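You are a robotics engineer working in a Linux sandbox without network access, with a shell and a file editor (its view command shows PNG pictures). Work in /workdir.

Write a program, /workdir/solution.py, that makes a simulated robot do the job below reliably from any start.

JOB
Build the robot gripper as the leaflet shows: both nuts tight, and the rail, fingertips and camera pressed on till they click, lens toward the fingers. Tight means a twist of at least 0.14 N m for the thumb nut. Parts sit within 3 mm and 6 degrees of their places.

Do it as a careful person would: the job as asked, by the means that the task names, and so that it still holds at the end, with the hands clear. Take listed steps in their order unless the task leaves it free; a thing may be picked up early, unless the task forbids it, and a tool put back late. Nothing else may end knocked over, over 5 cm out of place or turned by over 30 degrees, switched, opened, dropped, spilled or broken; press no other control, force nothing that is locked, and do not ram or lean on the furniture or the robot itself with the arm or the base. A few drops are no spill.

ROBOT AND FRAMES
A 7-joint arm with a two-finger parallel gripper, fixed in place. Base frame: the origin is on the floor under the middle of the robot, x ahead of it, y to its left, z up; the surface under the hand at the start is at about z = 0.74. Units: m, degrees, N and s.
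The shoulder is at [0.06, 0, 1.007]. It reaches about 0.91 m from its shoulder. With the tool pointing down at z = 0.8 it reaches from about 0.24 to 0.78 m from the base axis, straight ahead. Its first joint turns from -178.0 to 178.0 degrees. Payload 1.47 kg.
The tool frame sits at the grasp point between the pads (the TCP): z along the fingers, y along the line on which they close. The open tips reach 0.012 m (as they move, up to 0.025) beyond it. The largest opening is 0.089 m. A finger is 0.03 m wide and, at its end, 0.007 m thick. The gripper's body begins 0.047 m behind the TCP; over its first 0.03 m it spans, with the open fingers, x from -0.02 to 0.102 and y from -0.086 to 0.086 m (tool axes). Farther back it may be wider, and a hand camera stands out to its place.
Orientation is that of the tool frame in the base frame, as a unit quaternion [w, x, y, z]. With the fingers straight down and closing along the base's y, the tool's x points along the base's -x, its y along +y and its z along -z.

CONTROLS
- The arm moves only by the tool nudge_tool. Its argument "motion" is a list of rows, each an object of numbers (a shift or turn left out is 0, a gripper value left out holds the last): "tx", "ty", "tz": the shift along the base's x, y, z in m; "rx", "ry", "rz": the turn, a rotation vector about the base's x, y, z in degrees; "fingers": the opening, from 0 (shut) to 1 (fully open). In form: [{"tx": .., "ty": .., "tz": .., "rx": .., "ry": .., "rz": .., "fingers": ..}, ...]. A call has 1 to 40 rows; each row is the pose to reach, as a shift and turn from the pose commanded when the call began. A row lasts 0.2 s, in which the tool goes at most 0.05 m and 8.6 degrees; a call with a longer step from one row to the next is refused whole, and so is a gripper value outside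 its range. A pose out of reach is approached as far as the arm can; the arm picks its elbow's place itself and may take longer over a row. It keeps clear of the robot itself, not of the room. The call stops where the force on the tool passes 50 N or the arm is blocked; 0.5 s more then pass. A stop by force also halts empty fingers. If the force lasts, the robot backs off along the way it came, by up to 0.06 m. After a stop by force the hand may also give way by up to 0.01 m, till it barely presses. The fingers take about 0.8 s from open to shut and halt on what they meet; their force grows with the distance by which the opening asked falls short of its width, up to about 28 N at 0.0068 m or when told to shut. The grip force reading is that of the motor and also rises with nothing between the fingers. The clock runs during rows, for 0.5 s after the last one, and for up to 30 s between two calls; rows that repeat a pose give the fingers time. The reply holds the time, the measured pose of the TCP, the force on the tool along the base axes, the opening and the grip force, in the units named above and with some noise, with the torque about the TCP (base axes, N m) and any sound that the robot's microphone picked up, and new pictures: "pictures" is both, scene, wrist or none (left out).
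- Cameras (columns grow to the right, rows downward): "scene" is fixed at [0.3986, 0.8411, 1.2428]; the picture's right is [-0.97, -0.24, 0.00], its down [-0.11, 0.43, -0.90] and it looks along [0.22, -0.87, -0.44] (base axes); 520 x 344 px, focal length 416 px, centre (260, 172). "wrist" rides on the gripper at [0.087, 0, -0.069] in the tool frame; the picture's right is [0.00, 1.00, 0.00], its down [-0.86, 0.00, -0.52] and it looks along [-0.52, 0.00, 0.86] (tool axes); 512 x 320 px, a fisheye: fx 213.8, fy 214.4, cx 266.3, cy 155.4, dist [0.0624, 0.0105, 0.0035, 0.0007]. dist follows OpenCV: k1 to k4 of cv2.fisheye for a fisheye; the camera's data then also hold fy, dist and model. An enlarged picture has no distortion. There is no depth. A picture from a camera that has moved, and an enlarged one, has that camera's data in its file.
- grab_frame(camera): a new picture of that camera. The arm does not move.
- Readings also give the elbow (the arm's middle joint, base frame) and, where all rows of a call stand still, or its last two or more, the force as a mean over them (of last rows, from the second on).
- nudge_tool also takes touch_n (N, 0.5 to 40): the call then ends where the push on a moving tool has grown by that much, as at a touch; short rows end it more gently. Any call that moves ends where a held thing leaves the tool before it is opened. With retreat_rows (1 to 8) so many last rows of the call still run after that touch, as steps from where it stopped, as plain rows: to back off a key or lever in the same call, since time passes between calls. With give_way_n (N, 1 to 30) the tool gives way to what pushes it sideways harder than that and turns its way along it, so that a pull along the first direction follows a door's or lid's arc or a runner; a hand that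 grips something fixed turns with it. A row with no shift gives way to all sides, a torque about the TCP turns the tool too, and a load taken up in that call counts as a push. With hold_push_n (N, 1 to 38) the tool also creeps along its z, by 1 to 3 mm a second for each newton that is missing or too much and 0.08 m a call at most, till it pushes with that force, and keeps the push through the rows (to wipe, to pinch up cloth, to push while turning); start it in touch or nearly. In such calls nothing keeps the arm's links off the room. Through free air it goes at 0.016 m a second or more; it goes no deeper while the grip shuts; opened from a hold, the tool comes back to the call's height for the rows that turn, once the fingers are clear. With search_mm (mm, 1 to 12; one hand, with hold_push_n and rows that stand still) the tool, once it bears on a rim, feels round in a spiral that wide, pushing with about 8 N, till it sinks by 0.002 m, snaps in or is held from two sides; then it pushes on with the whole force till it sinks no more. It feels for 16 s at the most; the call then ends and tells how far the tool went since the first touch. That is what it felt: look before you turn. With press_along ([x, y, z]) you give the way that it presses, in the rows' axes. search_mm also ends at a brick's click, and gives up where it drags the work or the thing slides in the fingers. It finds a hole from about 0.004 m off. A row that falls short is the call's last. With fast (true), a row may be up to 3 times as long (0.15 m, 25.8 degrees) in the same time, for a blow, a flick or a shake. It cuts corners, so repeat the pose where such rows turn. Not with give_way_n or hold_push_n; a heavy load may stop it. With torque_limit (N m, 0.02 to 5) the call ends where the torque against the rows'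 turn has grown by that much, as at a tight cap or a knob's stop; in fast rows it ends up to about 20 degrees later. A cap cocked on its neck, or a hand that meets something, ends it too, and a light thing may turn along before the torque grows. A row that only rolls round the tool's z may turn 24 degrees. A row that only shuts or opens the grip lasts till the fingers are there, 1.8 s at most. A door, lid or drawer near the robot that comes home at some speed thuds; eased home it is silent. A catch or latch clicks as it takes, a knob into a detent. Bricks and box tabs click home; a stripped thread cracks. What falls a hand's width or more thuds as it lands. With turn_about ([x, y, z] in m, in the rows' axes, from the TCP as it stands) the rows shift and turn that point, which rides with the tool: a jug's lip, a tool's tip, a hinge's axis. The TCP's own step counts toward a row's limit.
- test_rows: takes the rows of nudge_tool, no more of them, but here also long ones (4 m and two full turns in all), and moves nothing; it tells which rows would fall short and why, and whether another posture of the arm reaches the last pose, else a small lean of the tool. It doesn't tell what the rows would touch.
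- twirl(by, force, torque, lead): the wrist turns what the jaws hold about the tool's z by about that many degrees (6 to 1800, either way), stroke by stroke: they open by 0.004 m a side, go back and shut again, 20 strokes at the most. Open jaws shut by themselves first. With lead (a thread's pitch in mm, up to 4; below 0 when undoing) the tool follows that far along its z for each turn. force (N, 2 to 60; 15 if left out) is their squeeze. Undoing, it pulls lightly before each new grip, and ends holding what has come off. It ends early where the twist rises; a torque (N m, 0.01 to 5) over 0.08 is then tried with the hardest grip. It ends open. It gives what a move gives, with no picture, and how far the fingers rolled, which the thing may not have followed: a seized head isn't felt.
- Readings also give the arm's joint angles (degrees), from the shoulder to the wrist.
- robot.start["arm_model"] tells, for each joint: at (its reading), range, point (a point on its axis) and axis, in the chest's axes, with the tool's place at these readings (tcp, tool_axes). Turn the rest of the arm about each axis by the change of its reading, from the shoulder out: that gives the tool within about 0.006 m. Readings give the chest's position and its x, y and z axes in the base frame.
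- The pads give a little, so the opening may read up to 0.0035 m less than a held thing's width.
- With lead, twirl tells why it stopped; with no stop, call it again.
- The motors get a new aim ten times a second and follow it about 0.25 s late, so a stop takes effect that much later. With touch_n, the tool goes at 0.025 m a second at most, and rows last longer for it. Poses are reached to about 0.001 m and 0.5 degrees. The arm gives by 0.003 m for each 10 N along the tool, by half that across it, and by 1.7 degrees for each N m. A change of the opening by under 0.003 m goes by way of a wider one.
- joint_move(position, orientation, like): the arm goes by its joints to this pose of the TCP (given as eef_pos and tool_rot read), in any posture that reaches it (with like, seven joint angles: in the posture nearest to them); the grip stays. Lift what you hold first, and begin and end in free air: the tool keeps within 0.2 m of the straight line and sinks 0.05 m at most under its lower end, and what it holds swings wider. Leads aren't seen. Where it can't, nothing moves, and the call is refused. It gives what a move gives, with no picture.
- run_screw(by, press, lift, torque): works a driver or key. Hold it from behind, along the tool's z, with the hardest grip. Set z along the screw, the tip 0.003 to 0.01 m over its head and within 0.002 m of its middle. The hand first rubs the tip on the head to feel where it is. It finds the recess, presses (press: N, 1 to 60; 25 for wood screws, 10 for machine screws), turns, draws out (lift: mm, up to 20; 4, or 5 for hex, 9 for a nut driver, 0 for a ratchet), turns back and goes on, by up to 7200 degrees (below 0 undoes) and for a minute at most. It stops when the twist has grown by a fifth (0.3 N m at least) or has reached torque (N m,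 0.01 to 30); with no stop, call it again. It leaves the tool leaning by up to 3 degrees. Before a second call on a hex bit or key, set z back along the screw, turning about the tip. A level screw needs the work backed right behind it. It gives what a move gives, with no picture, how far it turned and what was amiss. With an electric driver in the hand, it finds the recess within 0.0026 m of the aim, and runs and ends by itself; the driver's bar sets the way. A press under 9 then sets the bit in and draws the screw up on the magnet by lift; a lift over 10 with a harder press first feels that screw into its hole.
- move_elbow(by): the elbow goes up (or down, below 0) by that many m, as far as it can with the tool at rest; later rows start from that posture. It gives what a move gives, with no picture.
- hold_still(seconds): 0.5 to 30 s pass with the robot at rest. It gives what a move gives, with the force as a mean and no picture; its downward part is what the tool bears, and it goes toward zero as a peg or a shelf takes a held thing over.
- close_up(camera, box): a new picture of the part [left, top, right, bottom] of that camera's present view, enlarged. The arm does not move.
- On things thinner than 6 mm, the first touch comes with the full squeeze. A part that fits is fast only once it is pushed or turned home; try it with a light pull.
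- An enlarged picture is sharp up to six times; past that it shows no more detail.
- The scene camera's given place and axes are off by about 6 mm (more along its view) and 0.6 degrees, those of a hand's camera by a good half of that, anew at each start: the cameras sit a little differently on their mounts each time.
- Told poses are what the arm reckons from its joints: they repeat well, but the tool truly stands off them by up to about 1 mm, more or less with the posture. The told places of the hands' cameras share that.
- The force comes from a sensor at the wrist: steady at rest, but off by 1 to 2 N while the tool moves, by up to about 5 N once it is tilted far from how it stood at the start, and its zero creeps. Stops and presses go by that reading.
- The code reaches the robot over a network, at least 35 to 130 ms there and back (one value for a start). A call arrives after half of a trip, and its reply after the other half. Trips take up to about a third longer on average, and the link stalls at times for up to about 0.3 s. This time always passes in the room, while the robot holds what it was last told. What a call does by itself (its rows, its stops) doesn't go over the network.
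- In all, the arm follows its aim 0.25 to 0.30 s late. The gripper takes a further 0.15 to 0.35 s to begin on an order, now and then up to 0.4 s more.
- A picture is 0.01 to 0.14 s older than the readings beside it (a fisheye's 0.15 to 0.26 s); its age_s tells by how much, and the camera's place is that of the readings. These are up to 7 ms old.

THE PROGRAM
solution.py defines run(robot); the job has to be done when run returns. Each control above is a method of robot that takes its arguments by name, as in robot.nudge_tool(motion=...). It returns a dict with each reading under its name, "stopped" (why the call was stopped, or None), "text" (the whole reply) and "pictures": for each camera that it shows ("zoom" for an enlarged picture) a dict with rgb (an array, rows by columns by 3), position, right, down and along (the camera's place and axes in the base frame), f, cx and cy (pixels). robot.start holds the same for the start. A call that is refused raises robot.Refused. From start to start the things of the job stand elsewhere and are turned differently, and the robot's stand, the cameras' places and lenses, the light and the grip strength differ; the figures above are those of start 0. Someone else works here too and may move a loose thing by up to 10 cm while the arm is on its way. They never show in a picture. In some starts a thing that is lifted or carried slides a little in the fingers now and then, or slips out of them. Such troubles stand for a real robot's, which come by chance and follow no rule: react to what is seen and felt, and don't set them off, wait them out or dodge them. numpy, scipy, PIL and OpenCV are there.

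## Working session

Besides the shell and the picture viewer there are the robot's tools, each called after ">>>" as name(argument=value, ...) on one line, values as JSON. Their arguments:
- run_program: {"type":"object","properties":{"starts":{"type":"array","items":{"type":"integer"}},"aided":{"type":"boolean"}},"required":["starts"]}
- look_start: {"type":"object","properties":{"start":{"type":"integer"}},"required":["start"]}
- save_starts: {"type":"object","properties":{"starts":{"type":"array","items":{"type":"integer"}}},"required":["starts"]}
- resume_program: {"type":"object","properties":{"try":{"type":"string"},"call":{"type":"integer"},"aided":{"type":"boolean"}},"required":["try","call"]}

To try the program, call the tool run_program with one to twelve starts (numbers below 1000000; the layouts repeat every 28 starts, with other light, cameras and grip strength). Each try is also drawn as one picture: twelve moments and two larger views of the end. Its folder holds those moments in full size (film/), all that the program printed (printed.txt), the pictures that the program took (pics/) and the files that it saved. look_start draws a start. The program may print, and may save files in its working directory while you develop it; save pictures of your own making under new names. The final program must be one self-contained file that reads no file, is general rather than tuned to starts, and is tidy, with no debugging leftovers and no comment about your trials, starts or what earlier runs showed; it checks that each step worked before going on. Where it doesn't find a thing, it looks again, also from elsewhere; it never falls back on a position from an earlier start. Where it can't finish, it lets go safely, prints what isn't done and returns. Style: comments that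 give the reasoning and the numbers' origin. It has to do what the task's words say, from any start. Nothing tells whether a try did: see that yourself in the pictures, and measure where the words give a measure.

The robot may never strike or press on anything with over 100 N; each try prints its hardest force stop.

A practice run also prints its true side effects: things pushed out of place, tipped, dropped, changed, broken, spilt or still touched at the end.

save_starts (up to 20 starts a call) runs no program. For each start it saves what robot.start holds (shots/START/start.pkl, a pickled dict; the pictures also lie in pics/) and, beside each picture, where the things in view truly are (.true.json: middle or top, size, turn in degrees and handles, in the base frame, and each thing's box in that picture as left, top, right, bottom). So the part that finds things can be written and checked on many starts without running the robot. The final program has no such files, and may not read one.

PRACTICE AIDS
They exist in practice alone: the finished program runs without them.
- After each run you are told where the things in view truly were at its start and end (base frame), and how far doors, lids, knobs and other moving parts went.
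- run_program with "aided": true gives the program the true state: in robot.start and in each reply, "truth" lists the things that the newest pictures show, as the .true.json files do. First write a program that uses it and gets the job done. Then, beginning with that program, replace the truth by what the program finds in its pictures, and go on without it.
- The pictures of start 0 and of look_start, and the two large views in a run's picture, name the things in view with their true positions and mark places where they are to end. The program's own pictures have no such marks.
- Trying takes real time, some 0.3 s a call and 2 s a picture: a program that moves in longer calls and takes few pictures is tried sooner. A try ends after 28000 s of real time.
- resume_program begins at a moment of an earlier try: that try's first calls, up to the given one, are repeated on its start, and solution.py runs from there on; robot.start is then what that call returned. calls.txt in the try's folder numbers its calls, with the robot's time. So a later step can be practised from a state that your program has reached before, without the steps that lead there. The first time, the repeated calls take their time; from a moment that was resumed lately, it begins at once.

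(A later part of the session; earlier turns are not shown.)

```bash
cd /workdir && cat src/c_view.py src/d_hand.py src/e_arm.py src/f_table.py
```

```text
# ---------------------------------------------------------------------------
# Pictures, and fitting a solid's edges to them
# ---------------------------------------------------------------------------

# The hand camera in the tool frame as the data sheet gives it: right, down, along, place.
NOMINAL_MOUNT = pose(np.array([[0, 1, 0], [-0.8559, 0, -0.5172], [-0.5172, 0, 0.8559]]).T, (0.0868, 0, -0.0688))


class View:
    """An enlarged (distortion-free) picture of the hand camera, taken with the TCP at a given place."""

    def __init__(self, picture, tcp, mount):
        # A picture's axes are given to more places than the tool's own reading.
        axes = Rotation.from_matrix(np.c_[picture['right'], picture['down'], picture['along']]).as_matrix()
        self.tool = pose(axes @ NOMINAL_MOUNT[:3, :3].T, tcp)
        self.f, self.middle = picture['f'], np.array([picture['cx'], picture['cy']]) - 0.5
        self.size = np.array(picture['rgb'].shape[1::-1])
        # On a logarithmic scale an edge is as strong in shadow as in full light.
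        self.log = np.log(picture['rgb'].astype(np.float32) + 12)
        self.blurred = {}
        self.place(mount)

    def place(self, mount):
        self.camera = self.tool @ mount
        self.eye = self.camera[:3, 3]

    def project(self, points):
        local = (points - self.eye) @ self.camera[:3, :3]
        depth = np.maximum(local[..., 2:], 0.01)
        return local[..., :2] / depth * self.f + self.middle

    def sight(self, pixels):
        rays = (np.asarray(pixels, float) - self.middle) / self.f
        return np.concatenate([rays, np.ones_like(rays[..., :1])], -1) @ self.camera[:3, :3].T

    def onto(self, pixels, height):
        way = self.sight(pixels)
        return self.eye + way * (height - self.eye[2]) / np.minimum(way[..., 2:], -0.05)

    def within(self, pixels, margin=3):
        return ((pixels > margin) & (pixels < self.size - 1 - margin)).all(-1)

    def smooth(self, sigma):
        if sigma not in self.blurred:
            self.blurred[sigma] = cv2.GaussianBlur(self.log, (0, 0), sigma)
        return self.blurred[sigma]


def lookup(image, pixels):
    flat = pixels.reshape(-1, pixels.shape[-2], 2).astype(np.float32)
    values = cv2.remap(image, flat, None, cv2.INTER_LINEAR, borderMode=cv2.BORDER_REPLICATE)
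    return values.reshape(pixels.shape[:-1] + image.shape[2:])


def contrast(step):
    """The size of a step in log colour. A change of hue counts more: shadows and gloss have little."""
    grey = step.mean(-1, keepdims=True)
    return np.sqrt(grey[..., 0] ** 2 + 2.0 * ((step - grey) ** 2).sum(-1))


def seen_edges(view, group, motion, others):
    """The edge points of a moved group that the view should show, with their directions and worth.

    The points are given as they stood before the motion. An outline is worth more than an edge
    between two faces of one colour, which the light may hide.
    """
    placed = [(solid, motion @ T) for solid, T in group]
    rows = []
    for (solid, T), (_, before) in zip(placed, group):
        front, outline = solid.facing(apply(inverse(T), view.eye))
        front &= view.within(view.project(apply(T, solid.points)))
        rows.append(np.c_[apply(before, solid.points[front]), solid.tangents[front] @ before[:3, :3].T,
                          np.where(outline[front], 1.0, 0.4)])
    rows = np.vstack(rows)
    for solid, T in [*placed, *others]:
        back = inverse(T)
        rows = rows[~solid.hides(apply(back @ motion, rows[:, :3]), apply(back, view.eye))]
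    return rows[:, :3], rows[:, 3:6], rows[:, 6]


def match_edges(view, points, tangents, reach):
    """Look across each projected edge point, up to reach (m) either way, for the picture's edge.

    Returns how far off it lies (m), along which direction in space, and a weight for its clearness.
    """
    pixels = view.project(points)
    along = view.project(points + MM * tangents) - pixels
    scale = view.f / np.linalg.norm(points - view.eye, axis=1)
    side_on = np.linalg.norm(along, axis=1) / (scale * MM)
    along = unit(along)
    normal = along[:, ::-1] * (1, -1)
    span = max(2.5, reach * np.median(scale))
    stride = max(0.5, span / 16)
    offsets = np.arange(-math.ceil(span / stride) - 2, math.ceil(span / stride) + 3) * stride
    image = view.smooth(1.0 if stride < 1.5 else 2.0)
    line = pixels[:, None] + offsets[:, None] * normal[:, None]
    profile = sum(lookup(image, line + k * along[:, None]) for k in (-2, 0, 2)) / 3
    slope = contrast(profile[:, 2:] - profile[:, :-2]) / (2 * min(stride, 1.5))
    left, mid, right = slope[:, :-2], slope[:, 1:-1], slope[:, 2:]
    offsets = offsets[2:-2]
    peak = (mid >= left) & (mid > right)
    merit = peak * mid / (mid + 0.03) * np.exp(-(offsets / span) ** 2)
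    rows, best = np.arange(len(points)), merit.argmax(1)
    a, b, c = left[rows, best], mid[rows, best], right[rows, best]
    offset = offsets[best] + stride * np.clip((a - c) / np.minimum(2 * (a - 2 * b + c), -1e-9), -0.5, 0.5)
    # Picture grain alone makes slopes of about 0.006 a pixel.
    weight = peak[rows, best] * np.clip((b - 0.006) / 0.02, 0, 1) * np.clip(side_on * 3 - 0.5, 0, 1)
    across = np.c_[normal, -(normal * (pixels - view.middle)).sum(1) / view.f] @ view.camera[:3, :3].T
    depth = (points - view.eye) @ view.camera[:3, 2]
    return offset * depth / view.f / np.linalg.norm(across, axis=1), unit(across), weight


Fit = collections.namedtuple('Fit', 'motion share count spread')


def fit(views, group, frame, doubt, reaches, others=()):
    """Move a rigid group of (solid, pose) pairs till its edges lie on those of the pictures.

    doubt says how far the group may be off, along (mm) and about (degrees) the axes of frame.
    reaches (mm) say how far each round looks for the edges. Returns the motion, the share and the
    number of edge points that the pictures bear out, and the doubt that is left.
    """
    about, axes = frame[:3, 3], np.kron(np.eye(2), frame[:3, :3])
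    units = np.repeat([MM, math.radians(1)], 3)
    prior = axes @ np.diag((np.array(doubt) * units) ** -2.0) @ axes.T
    motion, total, since = np.eye(4), np.zeros(6), math.inf
    size = max(np.linalg.norm(apply(T, solid.centre) - about) + solid.radius for solid, T in group)
    for reach in np.array(reaches) * MM:
        if since > 2 * MM:
            seen, since = [seen_edges(view, group, motion, others) for view in views], 0
        normal, slope, borne, count = prior.copy(), -prior @ total, 0, 0
        for view, (points, tangents, worth) in zip(views, seen):
            if len(points) < 4:
                continue
            points = apply(motion, points)
            off, across, weight = match_edges(view, points, tangents @ motion[:3, :3].T, reach)
            pixel = np.linalg.norm(points - view.eye, axis=1) / view.f
            borne += worth @ ((np.abs(off) < np.maximum(0.4 * MM, pixel)) * np.minimum(1, 2 * weight))
            count += worth.sum()
            # An edge is found to about 0.1 mm, but neighbours err alike, so a picture counts as 60 points.
            weight = weight / (1 + (off / np.maximum(0.4 * reach, pixel)) ** 2) ** 2
            weight *= min(1, 60 / len(points)) / np.maximum(0.1 * MM, 0.4 * pixel) ** 2
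            rows = np.c_[across, np.cross(points - about, across)]
            normal += rows.T @ (rows * weight[:, None])
            slope += rows.T @ (weight * off)
        step = np.linalg.solve(normal, slope)
        motion, total, about = twisted(motion, step, about), total + step, about + step[:3]
        since += np.linalg.norm(step[:3]) + size * np.linalg.norm(step[3:])
    spread = np.sqrt(np.diag(axes.T @ np.linalg.inv(normal) @ axes)) / units
    return Fit(motion, borne / max(count, 1), borne, spread)


# ---------------------------------------------------------------------------
# The hand: its shape in the tool frame (mm), and the camera's true place on it
# ---------------------------------------------------------------------------

FULL_GAP = 0.089


def tip_reach(gap):
    """How far the fingers end beyond the TCP. They swing on 55 mm links, from 25 mm shut to 12 mm open."""
    return (math.sqrt(55 ** 2 - (gap / MM / 2 - 9) ** 2) - 29.8) * MM


def hand_boxes(gap):
    """The fingers and the rest of the hand, as two lists of boxes (x, y and z ranges in mm)."""
    g, tip = gap / MM / 2, tip_reach(gap) / MM
    knuckle = 58 + 0.62 * g
    fingers = [((-16, 16), (g, g + 7), (tip - 20, tip)), ((-15, 15), (g, g + 13), (tip - 48, tip - 18))]
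    linkage = [((-18, 18), (g + 2, g + 33), (tip - 70, tip - 42)), ((-9, 9), (g + 20, knuckle), (-90, -32 - 0.4 * g))]
    fingers, linkage = ([(x, sorted(np.multiply(y, s)), z) for x, y, z in boxes for s in SIDES]
                        for boxes in (fingers, linkage))
    body = [((-25, 25), (-52, 52), (-80, -47)), ((-38, 38), (-52, 52), (-150, -80)), ((-59, -35), (-25, 25), (-127, -76)),
            ((69, 108), (-15, 15), (-99, -57)), ((35, 75), (-6, 6), (-125, -85)), ((-46, 46), (-62, 62), (-215, -150))]
    return fingers, linkage + body


class Boxes:
    """A shape made of boxes along the axes."""

    def __init__(self, boxes):
        self.low, self.high = np.moveaxis(np.array(boxes, float) * MM, -1, 0)

    def holds(self, points):
        """For each row of points, whether any of them lies in a box."""
        return np.any([((points > low) & (points < high)).all(-1).any(-1) for low, high in zip(self.low, self.high)], 0)

    def hides(self, points, eye):
        way = (eye - points)[:, None] + 1e-9
        a, b = (self.low - points[:, None]) / way, (self.high - points[:, None]) / way
        return (np.maximum(np.minimum(a, b).max(-1), 0) < np.minimum(np.maximum(a, b).min(-1), 1)).any(1)


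def hand_shadow(gap):
    """What of the hand stands before its own camera, made 1 mm fatter but for the pads' faces."""
    fingers, rest = hand_boxes(gap)
    return Boxes([np.add(box, ((-1, 1), (-0.3, 1) if box[1][0] >= 0 else (-1, 0.3), (0, 0.5)))
                  for box in fingers + rest[:2]] + [rest[4]])


class FingerOutline:
    """The straight stretches of the open fingers' outline, as the hand camera sees them."""
    # From and to, for one finger: x, y from the pad's face, and z from the tip.
    LINES = (((-14.45, 0, -37), (-14.45, 0, -7)), ((-10, 0, -0.87), (10, 0, -0.87)),
             ((15.06, 2.8, -0.85), (15.06, 6.2, -0.85)), ((16.28, 6.81, -15), (16.28, 6.81, -6)))

    def __init__(self, gap):
        ends = np.array(self.LINES) * MM + (0, gap / 2, tip_reach(gap))
        ends = np.vstack([ends * (1, s, 1) for s in SIDES])
        self.points = np.vstack([np.linspace(a, b, 10) for a, b in ends])
        self.tangents = np.repeat(unit(ends[:, 1] - ends[:, 0]), 10, 0)
        self.centre, self.radius = np.zeros(3), gap

    def facing(self, eye):
        return np.ones((2, len(self.points)), bool)

    def hides(self, points, eye):
        return np.zeros(len(points), bool)


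def mount_from_fingers(views, gap):
    """The camera's true place on the tool, and how well the pictures bear it out."""
    for view in views:
        # Black-on-black edges within a finger must not distract from its outline.
        view.log = np.maximum(view.log, np.percentile(view.log, 20) + 0.25)
        view.tool = np.eye(4)
        view.place(NOMINAL_MOUNT)
    fits = [fit(views, [(FingerOutline(gap), np.eye(4))], NOMINAL_MOUNT, (4, 4, 4, 0.6, 0.6, 0.6),
                (reach, reach, 4, 3, 2, 1.5, 1, 0.6, 0.5, 0.5)) for reach in (5, 8, 12)]
    best = max(fits, key=lambda f: f.share)
    return inverse(best.motion) @ NOMINAL_MOUNT, best.share


# ---------------------------------------------------------------------------
# The arm: reach, paths, and the calls that move it
# ---------------------------------------------------------------------------

SHOULDER = np.array([0.06, 0.0, 1.007])
DOWN = np.diag([1.0, -1.0, -1.0])
# From the arm model: the wrist's bend lies 0.247 m behind the TCP and 0.076 m
# aside, the forearm is 0.351 m long, and with the upper arm it spans 0.649 m.
HAND_LENGTH, WRIST_OFFSET, FOREARM, ARM_SPAN = 0.247, 0.076, 0.351, 0.649


def wrist_of(tools):
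    """Where the wrist's bend stands for these tool poses, with its offset turned to the shoulder."""
    axis = tools[..., :3, 2]
    back = tools[..., :3, 3] - HAND_LENGTH * axis
    home = SHOULDER - back
    return back + WRIST_OFFSET * unit(home - (home * axis).sum(-1, keepdims=True) * axis)


def spare_reach(tools):
    """By how much the arm could stretch further; below zero the pose is out of reach."""
    return ARM_SPAN - np.linalg.norm(wrist_of(tools) - SHOULDER, axis=-1)


def polar(tools):
    """Tool poses as bearing, radius, height, lean outward, lean sideways and roll.

    The bearing is about the first joint's angle and the roll about the last one's, negated,
    so a straight line in these numbers keeps both joints within their range.
    """
    x, y, z = np.moveaxis(tools[..., :3, 3] - SHOULDER * (1, 1, 0), -1, 0)
    bearing = np.arctan2(y, x)
    local = Rotation.from_rotvec(-bearing[..., None] * UP).as_matrix() @ tools[..., :3, :3]
    axis = local[..., 2]
    lean = unit(axis[..., :2]) * np.arccos(np.clip(-axis[..., 2:], -1, 1))
    level = Rotation.from_rotvec(np.stack([-lean[..., 1], lean[..., 0], 0 * x], -1)).as_matrix() @ local
    roll = np.arctan2(level[..., 1, 0], level[..., 0, 0])
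    return np.stack([np.degrees(bearing), np.hypot(x, y), z,
                     *np.moveaxis(np.degrees(lean), -1, 0), np.degrees(roll)], -1)


def from_polar(numbers):
    bearing, radius, height, outward, sideways, roll = numbers
    lean = Rotation.from_rotvec([sideways, -outward, 0], degrees=True).as_matrix()
    spin = turn('z', bearing)
    return pose(spin @ lean @ turn('z', roll) @ DOWN, spin @ (radius, 0, height) + SHOULDER * (1, 1, 0))


def between(A, B, share):
    step = np.r_[B[:3, 3] - A[:3, 3], rotvec(B[:3, :3] @ A[:3, :3].T)]
    return twisted(A, step * share, A[:3, 3])


def paced(path, pace):
    """Poses along a path, one for each row, with a soft start and stop; pace 1 is 0.047 m or 8 degrees a row."""
    lengths = [max(np.linalg.norm(B[:3, 3] - A[:3, 3]) / 0.047, angle_between(A, B) / 8.0, 1e-6)
               for A, B in zip(path, path[1:])]
    marks = np.r_[0, np.cumsum(lengths)]
    for count in itertools.count(1):
        k = np.arange(count)
        steps = np.minimum(pace, np.minimum(0.35 * (k + 1), 0.1 + 0.35 * k[::-1]))
        if steps.sum() >= marks[-1]:
            break
    places = np.interp(np.cumsum(steps) / steps.sum() * marks[-1], marks, np.arange(len(path)))
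    legs = np.minimum(places.astype(int), len(path) - 2)
    return [between(path[k], path[k + 1], at - k) for k, at in zip(legs, places)]


def fisheye_pixels(picture, local):
    """Pixels of the hand camera's full picture for points in its own frame."""
    aside = np.linalg.norm(local[..., :2], axis=-1, keepdims=True) + 1e-9
    angle = np.arctan2(aside, local[..., 2:])
    bent = angle * (1 + sum(k * angle ** (2 * n + 2) for n, k in enumerate(picture['dist'])))
    return local[..., :2] / aside * bent * (picture['f'], picture['fy']) + (picture['cx'], picture['cy'])


class Arm:
    """The robot's controls, in terms of tool poses."""

    def __init__(self, robot):
        self.robot, self.lens = robot, robot.start['pictures']['wrist']
        self.mount = NOMINAL_MOUNT
        self.note(robot.start)

    def note(self, reply):
        w, x, y, z = reply['tool_rot']
        self.reply = reply
        self.tool = pose(Rotation.from_quat([x, y, z, w]).as_matrix(), reply['eef_pos'])
        self.gap = reply['finger_gap']
        return reply

    def numbers(self):
        """The present pose in polar numbers, with the roll unwrapped to suit the last joint."""
        numbers = polar(self.tool)
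        numbers[5] -= 360 * round((numbers[5] + self.reply['joint angles'][6]) / 360)
        return numbers

    def rows(self, poses, gap=None):
        rows = []
        for T in poses:
            values = np.r_[T[:3, 3] - self.tool[:3, 3], np.degrees(rotvec(T[:3, :3] @ self.tool[:3, :3].T))]
            rows.append(dict(zip(('tx', 'ty', 'tz', 'rx', 'ry', 'rz'), map(float, values))))
            if gap is not None:
                rows[-1]['fingers'] = float(np.clip(gap / FULL_GAP, 0, 1))
        return rows

    def nudge(self, poses, gap=None, **options):
        return self.note(self.robot.nudge_tool(motion=self.rows(poses, gap), **options))

    def follow(self, path, gap=None, pace=1.0):
        """Go along a path from the present pose. True if nothing stopped the arm."""
        poses = paced([self.tool, *path], pace)
        for k in range(0, len(poses), 38):
            if self.nudge(poses[k:k + 38], gap)['stopped']:
                return False
        return True

    def creep(self, path, touch, step=0.003, **options):
        """Go slowly along a path, in rows of this length, till the push grows by touch (N). True if it did."""
        poses = paced([self.tool, *path], step / 0.047)
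        for k in range(0, len(poses), 40):
            if self.nudge(poses[k:k + 40], touch_n=touch, **options)['stopped']:
                return True
        return False

    def grip(self, gap):
        return self.nudge([self.tool], gap)

    def press(self, force, rows=5, **options):
        """Push straight down with this force for so many rows."""
        return self.nudge([self.tool] * rows, hold_push_n=force, press_along=[0, 0, -1], **options)

    def look(self, points, least=86):
        """An enlarged picture that holds these points. 86 px is the box that is enlarged six times."""
        pixels = fisheye_pixels(self.lens, apply(inverse(self.tool @ self.mount), points))
        height, width = self.lens['rgb'].shape[:2]
        low, high = np.clip([pixels.min(0), pixels.max(0)], 0, (width, height))
        half = min(max(least, *(high - low)), height) / 2
        x, y = np.clip((low + high) / 2, half, (width - half, height - half))
        return self.zoom([x - half, y - half, x + half, y + half])

    def zoom(self, box):
        picture = self.robot.close_up(camera='wrist', box=[int(round(v)) for v in box])['pictures']['zoom']
        view = View(picture, self.tool[:3, 3], self.mount)
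        self.tool = view.tool
        return view


# ---------------------------------------------------------------------------
# The table's outline
# ---------------------------------------------------------------------------

TABLE_Z = 0.74


def hue(log):
    """Two numbers for the colour of log RGB values, free of brightness: red and blue against green."""
    return log[..., ::2] - log[..., 1:2]


def commonest(hues):
    """The densest spot among the hues, found by shifting a shrinking window."""
    middle = np.median(hues, 0)
    for width in (0.2, 0.1, 0.06, 0.04, 0.04):
        weight = np.exp(-((hues - middle) ** 2).sum(1) / (2 * width ** 2)) + 1e-12
        middle = weight @ hues / weight.sum()
    return middle


def table_outline(pictures):
    """The table's corners, from where both start pictures show its colour on the table's plane."""
    cell = 0.01
    x, y = np.meshgrid(np.arange(-0.1, 1.3, cell), np.arange(-1.2, 1.2, cell), indexing='ij')
    plane = np.stack([x, y, np.full_like(x, TABLE_Z)], -1)
    ahead = (x > 0.3) & (np.hypot(x, y) < 0.7)
    table = np.zeros(x.shape, np.uint8)
    for picture in pictures.values():
        local = (plane - picture['position']) @ np.c_[picture['right'], picture['down'], picture['along']]
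        if 'dist' in picture:
            pixels = fisheye_pixels(picture, local)
        else:
            pixels = local[..., :2] / np.maximum(local[..., 2:], 0.01) * picture['f'] + (picture['cx'], picture['cy'])
        rgb = lookup(cv2.GaussianBlur(picture['rgb'].astype(np.float32), (0, 0), 1), pixels)
        shown = ((pixels > 0) & (pixels < picture['rgb'].shape[1::-1])).all(-1) & (rgb.mean(-1) > 35)
        hues = hue(np.log(rgb + 12))
        # The table is green, so it is among the greener half of what lies ahead.
        near = hues[shown & ahead]
        own = commonest(near[near.sum(1) <= np.median(near.sum(1))])
        table |= cv2.morphologyEx((shown & (np.linalg.norm(hues - own, axis=-1) < 0.07)).astype(np.uint8),
                                  cv2.MORPH_OPEN, np.ones((5, 5)))
    count, labels = cv2.connectedComponents(table)
    largest = 1 + np.bincount(labels.ravel(), minlength=count)[1:].argmax()
    return cv2.boxPoints(cv2.minAreaRect(plane[labels == largest][:, :2].astype(np.float32))).astype(float)


class Table:
    """The work surface. Walls may stand at any of its edges but the robot's."""

    def __init__(self, pictures):
        corners = table_outline(pictures)
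        mids = (corners + np.roll(corners, -1, 0)) / 2
        self.normals = unit(mids - corners.mean(0))
        self.offsets = (self.normals * mids).sum(1)
        self.walled = self.normals @ SHOULDER[:2] < self.offsets

    def inside(self, points, walls_only=False):
        """How far within the table's edges the points lie."""
        depth = self.offsets - np.asarray(points)[..., :2] @ self.normals.T
        return (depth[..., self.walled] if walls_only else depth).min(-1)

    def widen(self, points):
        """Take in points where closer pictures showed the table: glare may have hidden some of it."""
        self.offsets = np.maximum(self.offsets, np.percentile(points @ self.normals.T, 99.8, axis=0))
```

```bash
cd /workdir && cat src/g_find.py src/h_room.py src/i_grasp.py
```

```text
# ---------------------------------------------------------------------------
# Finding things: colour gives the spot, the silhouette the turn, the edges the pose
# ---------------------------------------------------------------------------

# Each colour against the table's beside it, in log units: red, blue, and the range of brightness.
TINTS = {'red': (1.05, 0.03, -1.5, 0.3), 'orange': (0.69, -0.68, -1.3, 0.4), 'blue': (-0.25, 0.52, -1.8, 0.3),
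         'yellow': (0.30, -1.27, -1.1, 0.4), 'brass': (0.33, -0.74, -1.2, 0.5), 'green': (-0.43, -0.38, -1.4, 0.3),
         'wood': (0.35, -0.31, -0.9, 0.5), 'black': (0.12, 0.10, -3.0, -0.5), 'slate': (0.10, 0.12, -0.8, 0.35),
         'grey': (0.10, 0.12, -0.9, 0.45), 'steel': (0.11, 0.09, -0.8, 0.8), 'white': (0.13, 0.06, -1.0, 1.0),
         'paper': (0.17, 0.01, -0.7, 1.0)}


def green_of(views):
    """The table's hue under this light: the commonest among the greener half of the pictures."""
    hues = np.vstack([hue(view.smooth(2.0)[::8, ::8]).reshape(-1, 2) for view in views])
    return commonest(hues[hues.sum(1) <= np.median(hues.sum(1))])


class Scan:
    """A view at half size, with each pixel's colour taken against that of the table around it."""

    def __init__(self, view, green, gap):
        self.view, self.hand = view, (hand_shadow(gap), view.tool)
        log = cv2.resize(view.smooth(1.0), None, fx=0.5, fy=0.5, interpolation=cv2.INTER_AREA)
        image = np.dstack([hue(log), log.mean(-1)])
        self.size = np.array(image.shape[1::-1])
        self.ground = view.onto(np.indices(self.size).T * 2 + 0.5, TABLE_Z)
        back = inverse(view.tool)
        self.open = ~self.hand[0].hides(apply(back, self.ground.reshape(-1, 3)), apply(back, view.eye))
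        self.open = self.open.reshape(image.shape[:2])
        bare = np.linalg.norm(image[..., :2] - green, axis=-1) < 0.08
        for _ in range(2):
            weight = cv2.erode((bare & self.open).astype(np.float32), np.ones((5, 5))) + 1e-6
            sums = np.dstack([image * weight[..., None], weight])
            sums = cv2.blur(cv2.blur(sums, (61, 61)), (61, 61)) + 0.01 * sums.mean((0, 1))
            self.tint = image - sums[..., :3] / sums[..., 3:]
            bare = (np.linalg.norm(self.tint[..., :2], axis=-1) < 0.06) & (np.abs(self.tint[..., 2]) < 0.7)
        self.bare = bare & self.open

    def coloured(self, colour):
        """Where the colour shows. Shade takes up to 40 % off a hue's strength."""
        *own, dark, bright = TINTS[colour]
        own, hues = np.array(own), self.tint[..., :2]
        strength = np.clip(hues @ own / (own @ own), 0.6 if own @ own > 0.1 else 1, 1.1)
        near = np.linalg.norm(hues - strength[..., None] * own, axis=-1) < 0.075 + 0.08 * np.linalg.norm(own)
        return near & (self.tint[..., 2] > dark) & (self.tint[..., 2] < bright) & self.open & ~self.bare

    def silhouette(self, solid, T, corner=(0, 0), size=None, hollows=False):
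        """A mask of the solid, or of those of its hollows that go right through it."""
        mask = np.zeros((self.size if size is None else size)[::-1], np.uint8)
        for prism in solid.prisms:
            if (prism.colour is None and prism.low == 0 and prism.high < 0.01) if hollows else prism.colour:
                pixels = (self.view.project(apply(T, prism.corners())) - 0.5) / 2 - corner
                cv2.fillConvexPoly(mask, cv2.convexHull((pixels * 8).astype(np.int32)), 1, shift=3)
        return mask

    def fill(self, kind, T):
        """Pixel counts: of the kind's colour, of bare table and in all, within the silhouette and just round it."""
        mask = self.silhouette(kind, T)
        inside = cv2.erode(mask, np.ones((3, 3))) > self.silhouette(kind, T, hollows=True)
        ring = cv2.dilate(mask, np.ones((11, 11))) > cv2.dilate(mask, np.ones((5, 5)))
        fields = np.array([self.coloured(kind.colour), self.bare, self.open])
        return np.array([fields[:, inside].sum(1), fields[:, ring].sum(1)])

    def shows(self, kind, T):
        """The share of a thing that is in the picture and clear of the hand."""
        pixels = (self.view.project(apply(T, kind.points)) / 2).astype(int)
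        x, y = pixels[self.view.within(pixels * 2)].T
        return self.open[y, x].sum() / len(pixels)

    def guesses(self, kind, rests, known, floor):
        """Rough poses for the kind at each patch of its colour that no known thing explains.

        floor tells the height at which a thing would lie at a given point, or None off the table.
        """
        mask = self.coloured(kind.colour)
        for other, T in known:
            if np.linalg.norm(np.subtract(TINTS[other.colour][:2], TINTS[kind.colour][:2])) < 0.6 or other is LEAFLET:
                mask &= cv2.dilate(self.silhouette(other, T), np.ones((3, 3))) == 0
        mask = cv2.morphologyEx(mask.astype(np.uint8), cv2.MORPH_OPEN, np.ones((3, 3)))
        field = mask.astype(np.float32) - self.bare
        _, _, boxes, middles = cv2.connectedComponentsWithStats(mask)
        for (left, top, width, height, area), middle in zip(boxes[1:], middles[1:]):
            level = floor(self.view.onto(middle * 2 + 0.5, TABLE_Z + 0.01))
            if level is not None:
                patch = (np.array([left, top]), np.array([width, height]), area, middle)
                found = [g for rest in rests for g in self.turned(kind, shifted(rest, level * UP), patch, field)]
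                found.sort(key=lambda g: -g[0])
                yield [T for score, T in found[:6 + 2 * len(rests)] if score > max(0.4, found[0][0] - 0.2)]

    def turned(self, kind, rest, patch, field):
        """For each turn of a resting kind, the place where its silhouette covers the patch best."""
        corner, extent, area, middle = patch
        height = apply(rest, kind.centre)[2]
        seed = self.view.onto(middle * 2 + 0.5, height)
        half = int(0.65 * self.view.f * kind.radius / ((seed - self.view.eye) @ self.view.camera[:3, 2])) + 4
        if half > 200:
            return
        middle, size = middle.round().astype(int), np.array([2 * half + 1] * 2)
        slack = np.maximum(extent // 2, half // 2)
        around = cv2.warpAffine(field, np.c_[np.eye(2), half + slack - middle], size + 2 * slack, flags=cv2.INTER_NEAREST)
        upright = sum(np.allclose(rest[2, :3], (rest @ twin)[2, :3], atol=0.01) for twin in kind.twins)
        for yaw in np.arange(0, 360 / upright, 7.5 if kind.radius > 0.06 else 15):
            T = pose(turn('z', yaw)) @ rest
            T = shifted(T, seed - apply(T, kind.centre))
            inside = self.silhouette(kind, T, middle - half, size)
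            if not 0.3 * inside.sum() < area < 8 * inside.sum():
                continue
            ring = cv2.dilate(inside, np.ones((7, 7))) - inside
            match = cv2.matchTemplate(around, inside - np.float32(0.4) * ring, cv2.TM_CCORR)
            _, best, _, where = cv2.minMaxLoc(match)
            there = self.view.onto((middle + where - slack) * 2 + 0.5, height)
            yield best / (inside.sum() + 0.4 * ring.sum()), shifted(T, there - seed)


def settled(views, kind, T, others, shift=8, reaches=(6, 4, 3, 2, 1.2, 1)):
    """Fit a thing that lies on a level surface; its height is known to about the arm's own error."""
    result = fit(views, [(kind, T)], pose(at=apply(T, kind.centre)), (shift, shift, 0.5, 0.05, 0.05, 1.5 * shift),
                 reaches, others)
    return result.motion @ T, result


def merit(scans, kind, T, known):
    """How well the scans bear out a thing in this pose, from 0 to 1.

    Its edges must be there, its colour must fill it and not go on beyond it, and one scan must show most of it.
    """
    (own, bare, whole), (beyond, _, ring) = sum(scan.fill(kind, T) for scan in scans)
    fits = [settled([scan.view], kind, T, [scan.hand, *known], 2, (2, 1.2, 1))[1] for scan in scans]
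    borne = sum(result.count for result in fits)
    if whole < 20 or borne < 12:
        return 0.0
    share = borne / sum(result.count / max(result.share, 1e-6) for result in fits)
    colour = min(1, (own - 2 * bare) / (0.8 * whole)) - max(0, 1.5 * beyond / ring - 0.15)
    return math.sqrt(share * max(0, colour)) * min(1, max(scan.shows(kind, T) for scan in scans) / 0.8)


def sightings(scans, kind, rests, known, floor):
    """The places where the scans show a thing of this kind, as (merit, pose), the best first."""
    found = []
    for scan in scans:
        for guesses in scan.guesses(kind, rests, known, floor):
            fits = [settled([scan.view], kind, T, [scan.hand]) for T in guesses]
            for T, result in sorted(fits, key=lambda f: -f[1].share * f[1].count ** 0.25)[:4]:
                if result.share > 0.3 and not any(alike(kind, T, other) for _, other in found):
                    showing = [s for s in scans if s.shows(kind, T) > 0.2]
                    T, _ = settled([s.view for s in showing], kind, T, known, 3, (3, 2, 2))
                    found.append((merit(showing or [scan], kind, T, known), T))
    found.sort(key=lambda f: -f[0])
    return [f for k, f in enumerate(found) if all(apart(kind, f[1], T) > 0.6 * kind.radius for _, T in found[:k])]


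def alike(kind, A, B):
    return apart(kind, A, B) < 0.003 and min(angle_between(A @ twin, B) for twin in kind.twins) < 8


def apart(kind, A, B):
    return np.linalg.norm(apply(A, kind.centre) - apply(B, kind.centre))


def table_points(scans):
    """Points of the table that the scans show bare."""
    patches = [cv2.erode(scan.bare.astype(np.uint8), np.ones((7, 7)))[::3, ::3] > 0 for scan in scans]
    return np.vstack([scan.ground[::3, ::3][patch] for scan, patch in zip(scans, patches)])[:, :2]


def leaflet_places(scans):
    """The leaflet's pose, from the longest straight border of paper and table that is no table edge.

    Where not all of its lower edge was seen, there is a pose for each end that it may have.
    """
    border = []
    for scan in scans:
        paper = cv2.morphologyEx(scan.coloured('paper').astype(np.uint8), cv2.MORPH_OPEN, np.ones((2, 2)))
        table = cv2.morphologyEx(scan.bare.astype(np.uint8), cv2.MORPH_OPEN, np.ones((5, 5)))
        border.append(scan.ground[(paper > 0) & (cv2.dilate(table, np.ones((5, 5))) > 0)][:, :2])
    border = np.unique((np.vstack(border) / 0.003).round(), axis=0) * 0.003
    hull = ConvexHull(table_points(scans)).equations
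    inner = border[(border @ hull[:, :2].T + hull[:, 2]).max(1) < -0.02]
    if len(inner) < 60:
        return []
    ways = np.array([turn('z', a)[:2, 0] for a in np.arange(-100, 100, 0.5)])
    bins = np.arange(0.5, 1.2, 0.003)
    votes = np.array([np.convolve(np.histogram(inner @ way, bins)[0], (1, 1, 1), 'same') for way in ways])
    k, n = np.unravel_index(votes.argmax(), votes.shape)
    back, along = ways[k], ways[k][::-1] * (1, -1)
    edge = border[np.abs(border @ back - bins[n] - 0.0015) < 0.005]
    marks = np.sort(edge @ along)
    held = np.searchsorted(marks, marks + 0.425) - np.arange(len(marks))
    first, last = marks[held.argmax()], marks[held.argmax() + held.max() - 1]
    if last - first < 0.15:
        return []
    return [pose(turn('z', heading(along)), (*(back * np.median(edge @ back) + along * middle), TABLE_Z))
            for middle in (first + 0.21, last - 0.21)]


# ---------------------------------------------------------------------------
# Keeping clear of things
# ---------------------------------------------------------------------------

def box_points(boxes, spacing):
    """Points on the faces of boxes (mm), at most so far apart."""
    points = []
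    for box in boxes:
        axes = [np.linspace(a, b, 1 + math.ceil((b - a) / spacing)) for a, b in box]
        grid = np.stack(np.meshgrid(*axes, indexing='ij'), -1).reshape(-1, 3)
        points.append(grid[(grid[..., None] == np.array(box)).any((1, 2))])
    return np.vstack(points) * MM


def swept_boxes(shut, wide):
    """The hand's boxes, grown to all that they pass through between two openings."""
    return [[[(min(a[0], b[0]), max(a[1], b[1])) for a, b in zip(*pair)] for pair in zip(*group)]
            for group in zip(hand_boxes(shut), hand_boxes(wide))]


@functools.cache
def hand_points(shut, wide):
    fingers, rest = swept_boxes(shut, wide)
    return box_points(fingers, 4), box_points(rest, 15)


def forearm_points(tools):
    """Points along the wrist and the forearm, which are about 0.055 m thick around them.

    The wrist's bend may also hang straight below the hand's axis.
    """
    axis, wrist = tools[:, :3, 2], wrist_of(tools)
    back = tools[:, :3, 3] - HAND_LENGTH * axis
    hanging = back - WRIST_OFFSET * unit(UP - axis[:, 2:] * axis) * (axis[:, 2:] > -0.9)
    home = unit(SHOULDER - wrist)
    # The elbow stands above the line to the shoulder, by the triangle of forearm and upper arm.
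    span = np.minimum(np.linalg.norm(SHOULDER - wrist, axis=1, keepdims=True), ARM_SPAN)
    cosine = np.clip((FOREARM ** 2 + span ** 2 - (ARM_SPAN - FOREARM) ** 2) / (2 * FOREARM * span), -1, 1)
    way = home * cosine + unit(UP - home[:, 2:] * home) * np.sqrt(1 - cosine ** 2)
    return np.stack([back, hanging, wrist, wrist + 0.07 * way, wrist + 0.14 * way, wrist + 0.21 * way], 1)


class Relief:
    """The height of whatever stands at each point of the table, on a grid of 1 mm.

    What is above the relief can also leave straight upward, so one test serves a pose and the way to it.
    """
    CORNER, SHAPE = np.array([-0.2, -1.1]), (1400, 2200)

    def __init__(self, things, table):
        top = np.full(self.SHAPE, TABLE_Z, np.float32)
        for solid, T in things:
            for prism in solid.prisms:
                if prism.colour:
                    self.paint(top, prism, T)
        self.maps = {1: (cv2.dilate(top, np.ones((3, 3))), 1)}
        coarse = cv2.dilate(top, np.ones((5, 5)))[2::4, 2::4].copy()
        cells = self.CORNER + (np.moveaxis(np.indices(coarse.shape), 0, -1) + 0.5) * 4 * MM
        coarse[table.inside(cells, walls_only=True) < 0] = 2.0
        for margin in (8, 20, 56):
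            brush = cv2.getStructuringElement(cv2.MORPH_ELLIPSE, (margin // 2 + 1,) * 2)
            self.maps[margin] = (cv2.dilate(coarse, brush), 4)

    def paint(self, top, prism, T):
        corners = apply(T, prism.corners())
        low = np.clip(((corners.min(0)[:2] - self.CORNER) / MM).astype(int), 0, self.SHAPE)
        high = np.clip(((corners.max(0)[:2] - self.CORNER) / MM).astype(int) + 1, 0, self.SHAPE)
        x, y = (self.CORNER[k] + (np.arange(low[k], high[k]) + 0.5) * MM for k in (0, 1))
        ceiling, floor = np.full((len(x), len(y)), np.inf), np.full((len(x), len(y)), -np.inf)
        faces = np.vstack([np.c_[prism.normals, 0 * prism.offsets], UP, -UP]) @ prism.frame @ T[:3, :3].T
        for (a, b, c), d in zip(faces, (faces @ corners.T).max(1)):
            height = (d - a * x[:, None] - b * y) / (c if abs(c) > 1e-5 else 1e-5)
            if c > -1e-5:
                ceiling = np.minimum(ceiling, height)
            else:
                floor = np.maximum(floor, height)
        window = top[low[0]:high[0], low[1]:high[1]]
        window[...] = np.where(ceiling > floor, np.maximum(window, ceiling), window)

    def above(self, points, margin):
        """The least height of each row of points over what stands within margin (mm) of them."""
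        grid, step = self.maps[margin]
        index = np.clip(((points[..., :2] - self.CORNER) / (step * MM)).astype(int), 0, np.array(grid.shape) - 1)
        return (points[..., 2] - grid[index[..., 0], index[..., 1]]).min(-1)

    def over(self, tools, points, margin):
        """The same for points that ride on the tool."""
        return self.above(points @ tools[:, :3, :3].transpose(0, 2, 1) + tools[:, None, :3, 3], margin)

    def spare(self, tools, shut, wide):
        """How much lower the hand could be: the fingers to the millimetre, the rest with 5 mm in hand."""
        fingers, rest = hand_points(shut, wide)
        return np.minimum.reduce([self.over(tools, fingers, 1), self.over(tools, rest, 8) - 0.005,
                                  self.above(forearm_points(tools), 56) - 0.06])

    def route(self, start, goal, gap, load):
        """A way from polar numbers to a pose, as low as is safe, since a part that slips should not fall far.

        load holds points of what is carried, in the tool frame. Returns None if there is no such way.
        """
        end = polar(goal)
        count = 3 + int(np.abs((end - start) / (1.5, 0.015, 0.03, 4, 4, 6)).max())
        share = np.linspace(0, 1, count)[:, None]
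        fingers, rest = hand_points(*[round(gap, 2)] * 2)
        points, ways = np.vstack([fingers[::3], rest, load]), []
        for dip in (0, 0.06, 0.13, 0.22):
            numbers = start + (end - start) * share
            numbers[:, 1] -= np.sin(math.pi * share[:, 0]) ** 0.7 * np.clip(numbers[:, 1] - 0.32, 0, dip)
            tools = np.array([from_polar(row) for row in numbers])
            need = 0.015 - np.minimum(self.over(tools, points, 20), self.above(forearm_points(tools), 56) - 0.055)
            steps = [np.linalg.norm(B[:3, 3] - A[:3, 3]) + 0.002 * angle_between(A, B) for A, B in zip(tools, tools[1:])]
            marks = np.r_[0, np.cumsum(steps)]
            # Ramps of one in one, and a level stretch of 20 mm beyond each high place.
            ramps = np.maximum(0, np.abs(marks - marks[:, None]) - 0.02)
            tools[:, 2, 3] = (np.maximum(0, need) + tools[:, 2, 3] - ramps).max(1)
            short = max(0, 0.002 - spare_reach(tools).min())
            ways.append((tools[:, 2, 3].mean() + 0.2 * dip + 20 * short, short, tools))
        _, short, tools = min(ways, key=lambda way: way[0])
        return [*tools, goal] if short < 0.008 else None


# ---------------------------------------------------------------------------
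# Grasps: which hold serves both where a part lies and where it is to go
# ---------------------------------------------------------------------------

# The fingers stand this much wider than a part while they go round it.
PLAY = 0.009
# Leaning further than this, the wrist would come down to the things on the table.
MOST_LEAN = 56


class Grasps:
    """All the ways to hold a kind: the tool's pose in the part's frame, the width held, and a cost."""

    def __init__(self, kind):
        rows = [row for grip in kind.grips for row in self.of_grip(kind, grip)]
        self.tools, self.widths, self.costs = (np.concatenate(column) for column in zip(*rows))

    @staticmethod
    def of_grip(kind, grip):
        width, face = round(grip.size[1], 4), grip.size[0] * grip.size[2]
        share = (np.arange(14) + 0.5) / 14 - 0.5
        patch = np.array([(u * grip.size[0], 0, v * grip.size[2]) for u in share for v in share])
        depth, side = np.array(list(itertools.product([*range(5, 12), *range(12, 38, 2)], (0, 6, -6, 12, -12)))).T * MM
        # The pads' own faces are left out: they are meant to touch.
        fingers, rest = swept_boxes(width + 1.5 * MM, min(width + PLAY, FULL_GAP))
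        hand = Boxes([np.add(box, ((-1.2, 1.2), (0, 0), (0, 1.2))) for box in fingers + rest])
        for angle, flip in itertools.product(range(0, 360, 5), (0, 180)):
            rot = turn('y', angle) @ turn('z', flip)
            x, _, z = (patch @ rot).T
            tip = depth - np.abs(rot[:, 2]) @ (grip.size * (0.5, 0, 0.5))
            # A pad is 29 mm wide and 42 mm long, and its corners are round.
            ahead = tip[:, None] - 0.8 * MM - z
            aside = 14.5 * MM - np.abs(x - side[:, None])
            held = (ahead > 0) & (ahead < 42 * MM) & (aside > 0) & (ahead + aside > 2.5 * MM)
            area = held.mean(1) * face
            keep = np.flatnonzero(area > min(18e-6, 0.4 * face))
            tools = np.tile(grip.frame @ pose(rot), (len(keep), 1, 1))
            tools[:, :3, 3] += np.c_[side, 0 * side, tip - tip_reach(width)][keep] @ tools[0, :3, :3].T if len(keep) else 0
            free = ~hand.holds((kind.points[::3] - tools[:, None, :3, 3]) @ (grip.frame[:3, :3] @ rot))
            middle = apply(grip.frame, held @ patch / np.maximum(1, held.sum(1))[:, None])
            lever = np.linalg.norm(middle - kind.weight_at, axis=1)
            cost = grip.cost + 2.5 * (1 - np.minimum(1, area / min(face, 300e-6))) ** 2 + 8 * lever + 40 * np.abs(side)
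            yield tools[free], np.full(free.sum(), width), (cost + 5 * depth)[keep][free]


grasps_of = functools.cache(Grasps)


def lean_of(tools):
    return np.degrees(np.arccos(np.clip(-tools[..., 2, 2], -1, 1)))


def strain(tools):
    """What these poses cost the arm; infinite where it can't take them."""
    _, radius, _, _, _, roll = np.moveaxis(polar(tools), -1, 0)
    lean, reach = lean_of(tools), spare_reach(tools)
    tucked = np.linalg.norm((wrist_of(tools) - SHOULDER)[..., :2], axis=-1)
    cost = (lean / 25) ** 2 + 0.02 * lean + (roll / 130) ** 4 + (roll / 250) ** 2
    cost += 40 * np.maximum(0, 0.03 - reach) + 15 * np.maximum(0, 0.22 - tucked)
    # The last joint turns 175 degrees either way; a sideways lean uses some of that.
    return np.where((reach > 0.006) & (tucked > 0.13) & (radius > 0.2) & (np.abs(roll) < 168 - 0.5 * lean), cost, np.inf)


def upright_ways(kind, places, lean):
    """For each place of a part and each grasp, whether the fingers close level and the hand leans no further."""
    ups = places[:, 2, :3] @ grasps_of(kind).tools[:, :3, :3]
    return ((np.abs(ups[..., 1]) < 0.05) & (ups[..., 2] <= 1e-3 - math.cos(math.radians(lean)))).T


def lying_ways(kind, rest):
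    """The cost of each grasp of a part that lies on an empty table, wherever that is."""
    grasps = grasps_of(kind)
    costs = np.full(len(grasps.costs), np.inf)
    for place in rest @ np.array(kind.twins):
        for width in np.unique(grasps.widths):
            index = np.flatnonzero(upright_ways(kind, place[None], MOST_LEAN)[0] & (grasps.widths == width))
            tools = place @ grasps.tools[index]
            fingers, body = (box_points(boxes, 200) @ tools[:, 2, :3].T + tools[:, 2, 3]
                             for boxes in swept_boxes(width, min(width + PLAY, FULL_GAP)))
            free = (fingers.min(0) > 1.3 * MM) & (body.min(0) > 7 * MM)
            costs[index[free]] = np.minimum(costs[index[free]], (lean_of(tools[free]) / 25) ** 2)
    return costs


lying_ways_of = functools.cache(lambda kind: [lying_ways(kind, rest) for rest in kind.rests])


class Stance:
    """What each grasp costs with the part in a given pose. Clearance is tested only when asked for."""

    def __init__(self, kind, T, relief, lean=MOST_LEAN, only=None, skews=(0,)):
        self.grasps, self.relief = grasps_of(kind), relief
        # A skewed grasp comes at the part turned about the vertical; the closing pads swing it round.
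        middle = apply(T, kind.centre)
        self.places = np.array([twisted(T @ twin, np.radians([0, 0, 0, 0, 0, skew]), middle)
                                for skew in skews for twin in kind.twins])
        self.skews = np.repeat(np.abs(skews), len(kind.twins))
        self.play = PLAY + 2 * kind.radius * np.sin(np.radians(self.skews))
        ways = upright_ways(kind, self.places, lean)
        place, grasp = np.nonzero(ways if only is None else ways & only)
        self.costs = np.full(ways.shape, np.inf)
        tools = self.places[place] @ self.grasps.tools[grasp]
        # A first, cheap test: the fingertips' corners must be above the table.
        tips = np.array([tip_reach(width) for width in np.unique(self.grasps.widths)])
        tips = tips[np.searchsorted(np.unique(self.grasps.widths), self.grasps.widths[grasp])]
        lowest = tools[:, 2, 3] + tips * tools[:, 2, 2] - 0.016 * np.abs(tools[:, 2, 0]) - self.floor(T, kind)
        keep = (lowest > 1.2 * MM) & (self.grasps.widths[grasp] + self.play[place] < FULL_GAP + 0.004)
        if keep.any():
            self.costs[place[keep], grasp[keep]] = strain(tools[keep]) + 0.1 * self.skews[place[keep]]
        self.tested = np.zeros(len(self.grasps.costs), bool)
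        self.level = min(self.floor(T, kind) - TABLE_Z, 0.002)

    @staticmethod
    def floor(T, kind):
        return apply(T, kind.corners)[:, 2].min()

    def place(self, grasp):
        return self.places[self.costs[:, grasp].argmin()]

    def tool(self, grasp):
        return self.place(grasp) @ self.grasps.tools[grasp]

    def opening(self, grasp):
        return min(FULL_GAP, self.grasps.widths[grasp] + self.play[self.costs[:, grasp].argmin()])

    def test(self, index):
        """Test the hand's clearance in these grasps, at the part and 40 mm back along the fingers."""
        index = index[~self.tested[index]]
        self.tested[index] = True
        place, grasp = np.nonzero(np.isfinite(self.costs[:, index]))
        grasp = index[grasp]
        openings = np.c_[self.grasps.widths[grasp], np.minimum(FULL_GAP, self.grasps.widths[grasp] + self.play[place])]
        for pair in np.unique(openings, axis=0):
            alike_rows = np.flatnonzero((openings == pair).all(1))
            for rows in np.array_split(alike_rows, 1 + len(alike_rows) // 300):
                tools = self.places[place[rows]] @ self.grasps.tools[grasp[rows]]
                # The relief's table is the nominal one; the part's own underside tells the true height.
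                tools[:, 2, 3] -= self.level * (self.level < 0.002)
                spare = np.minimum(self.relief.spare(tools, *pair), self.relief.spare(tools @ at(z=-40), *pair))
                self.costs[place[rows], grasp[rows]] += np.where(spare > 0.9 * MM, 0, np.inf)


def best_grasps(stances, extra=0.0, limit=math.inf):
    """The cheapest grasp under the limit that serves in all the stances, and its cost; both as lists of one or none."""
    base = stances[0].grasps.costs + extra
    for batch in itertools.count(1):
        total = base + sum(stance.costs.min(0) for stance in stances)
        order = np.flatnonzero(total < limit)
        order = order[np.argsort(total[order])]
        tested = np.logical_and.reduce([stance.tested[order] for stance in stances])
        if tested[:1].all():
            return order[:1], total[order[:1]]
        for stance in stances:
            stance.test(order[~tested][:min(20 * batch, 300)])
```

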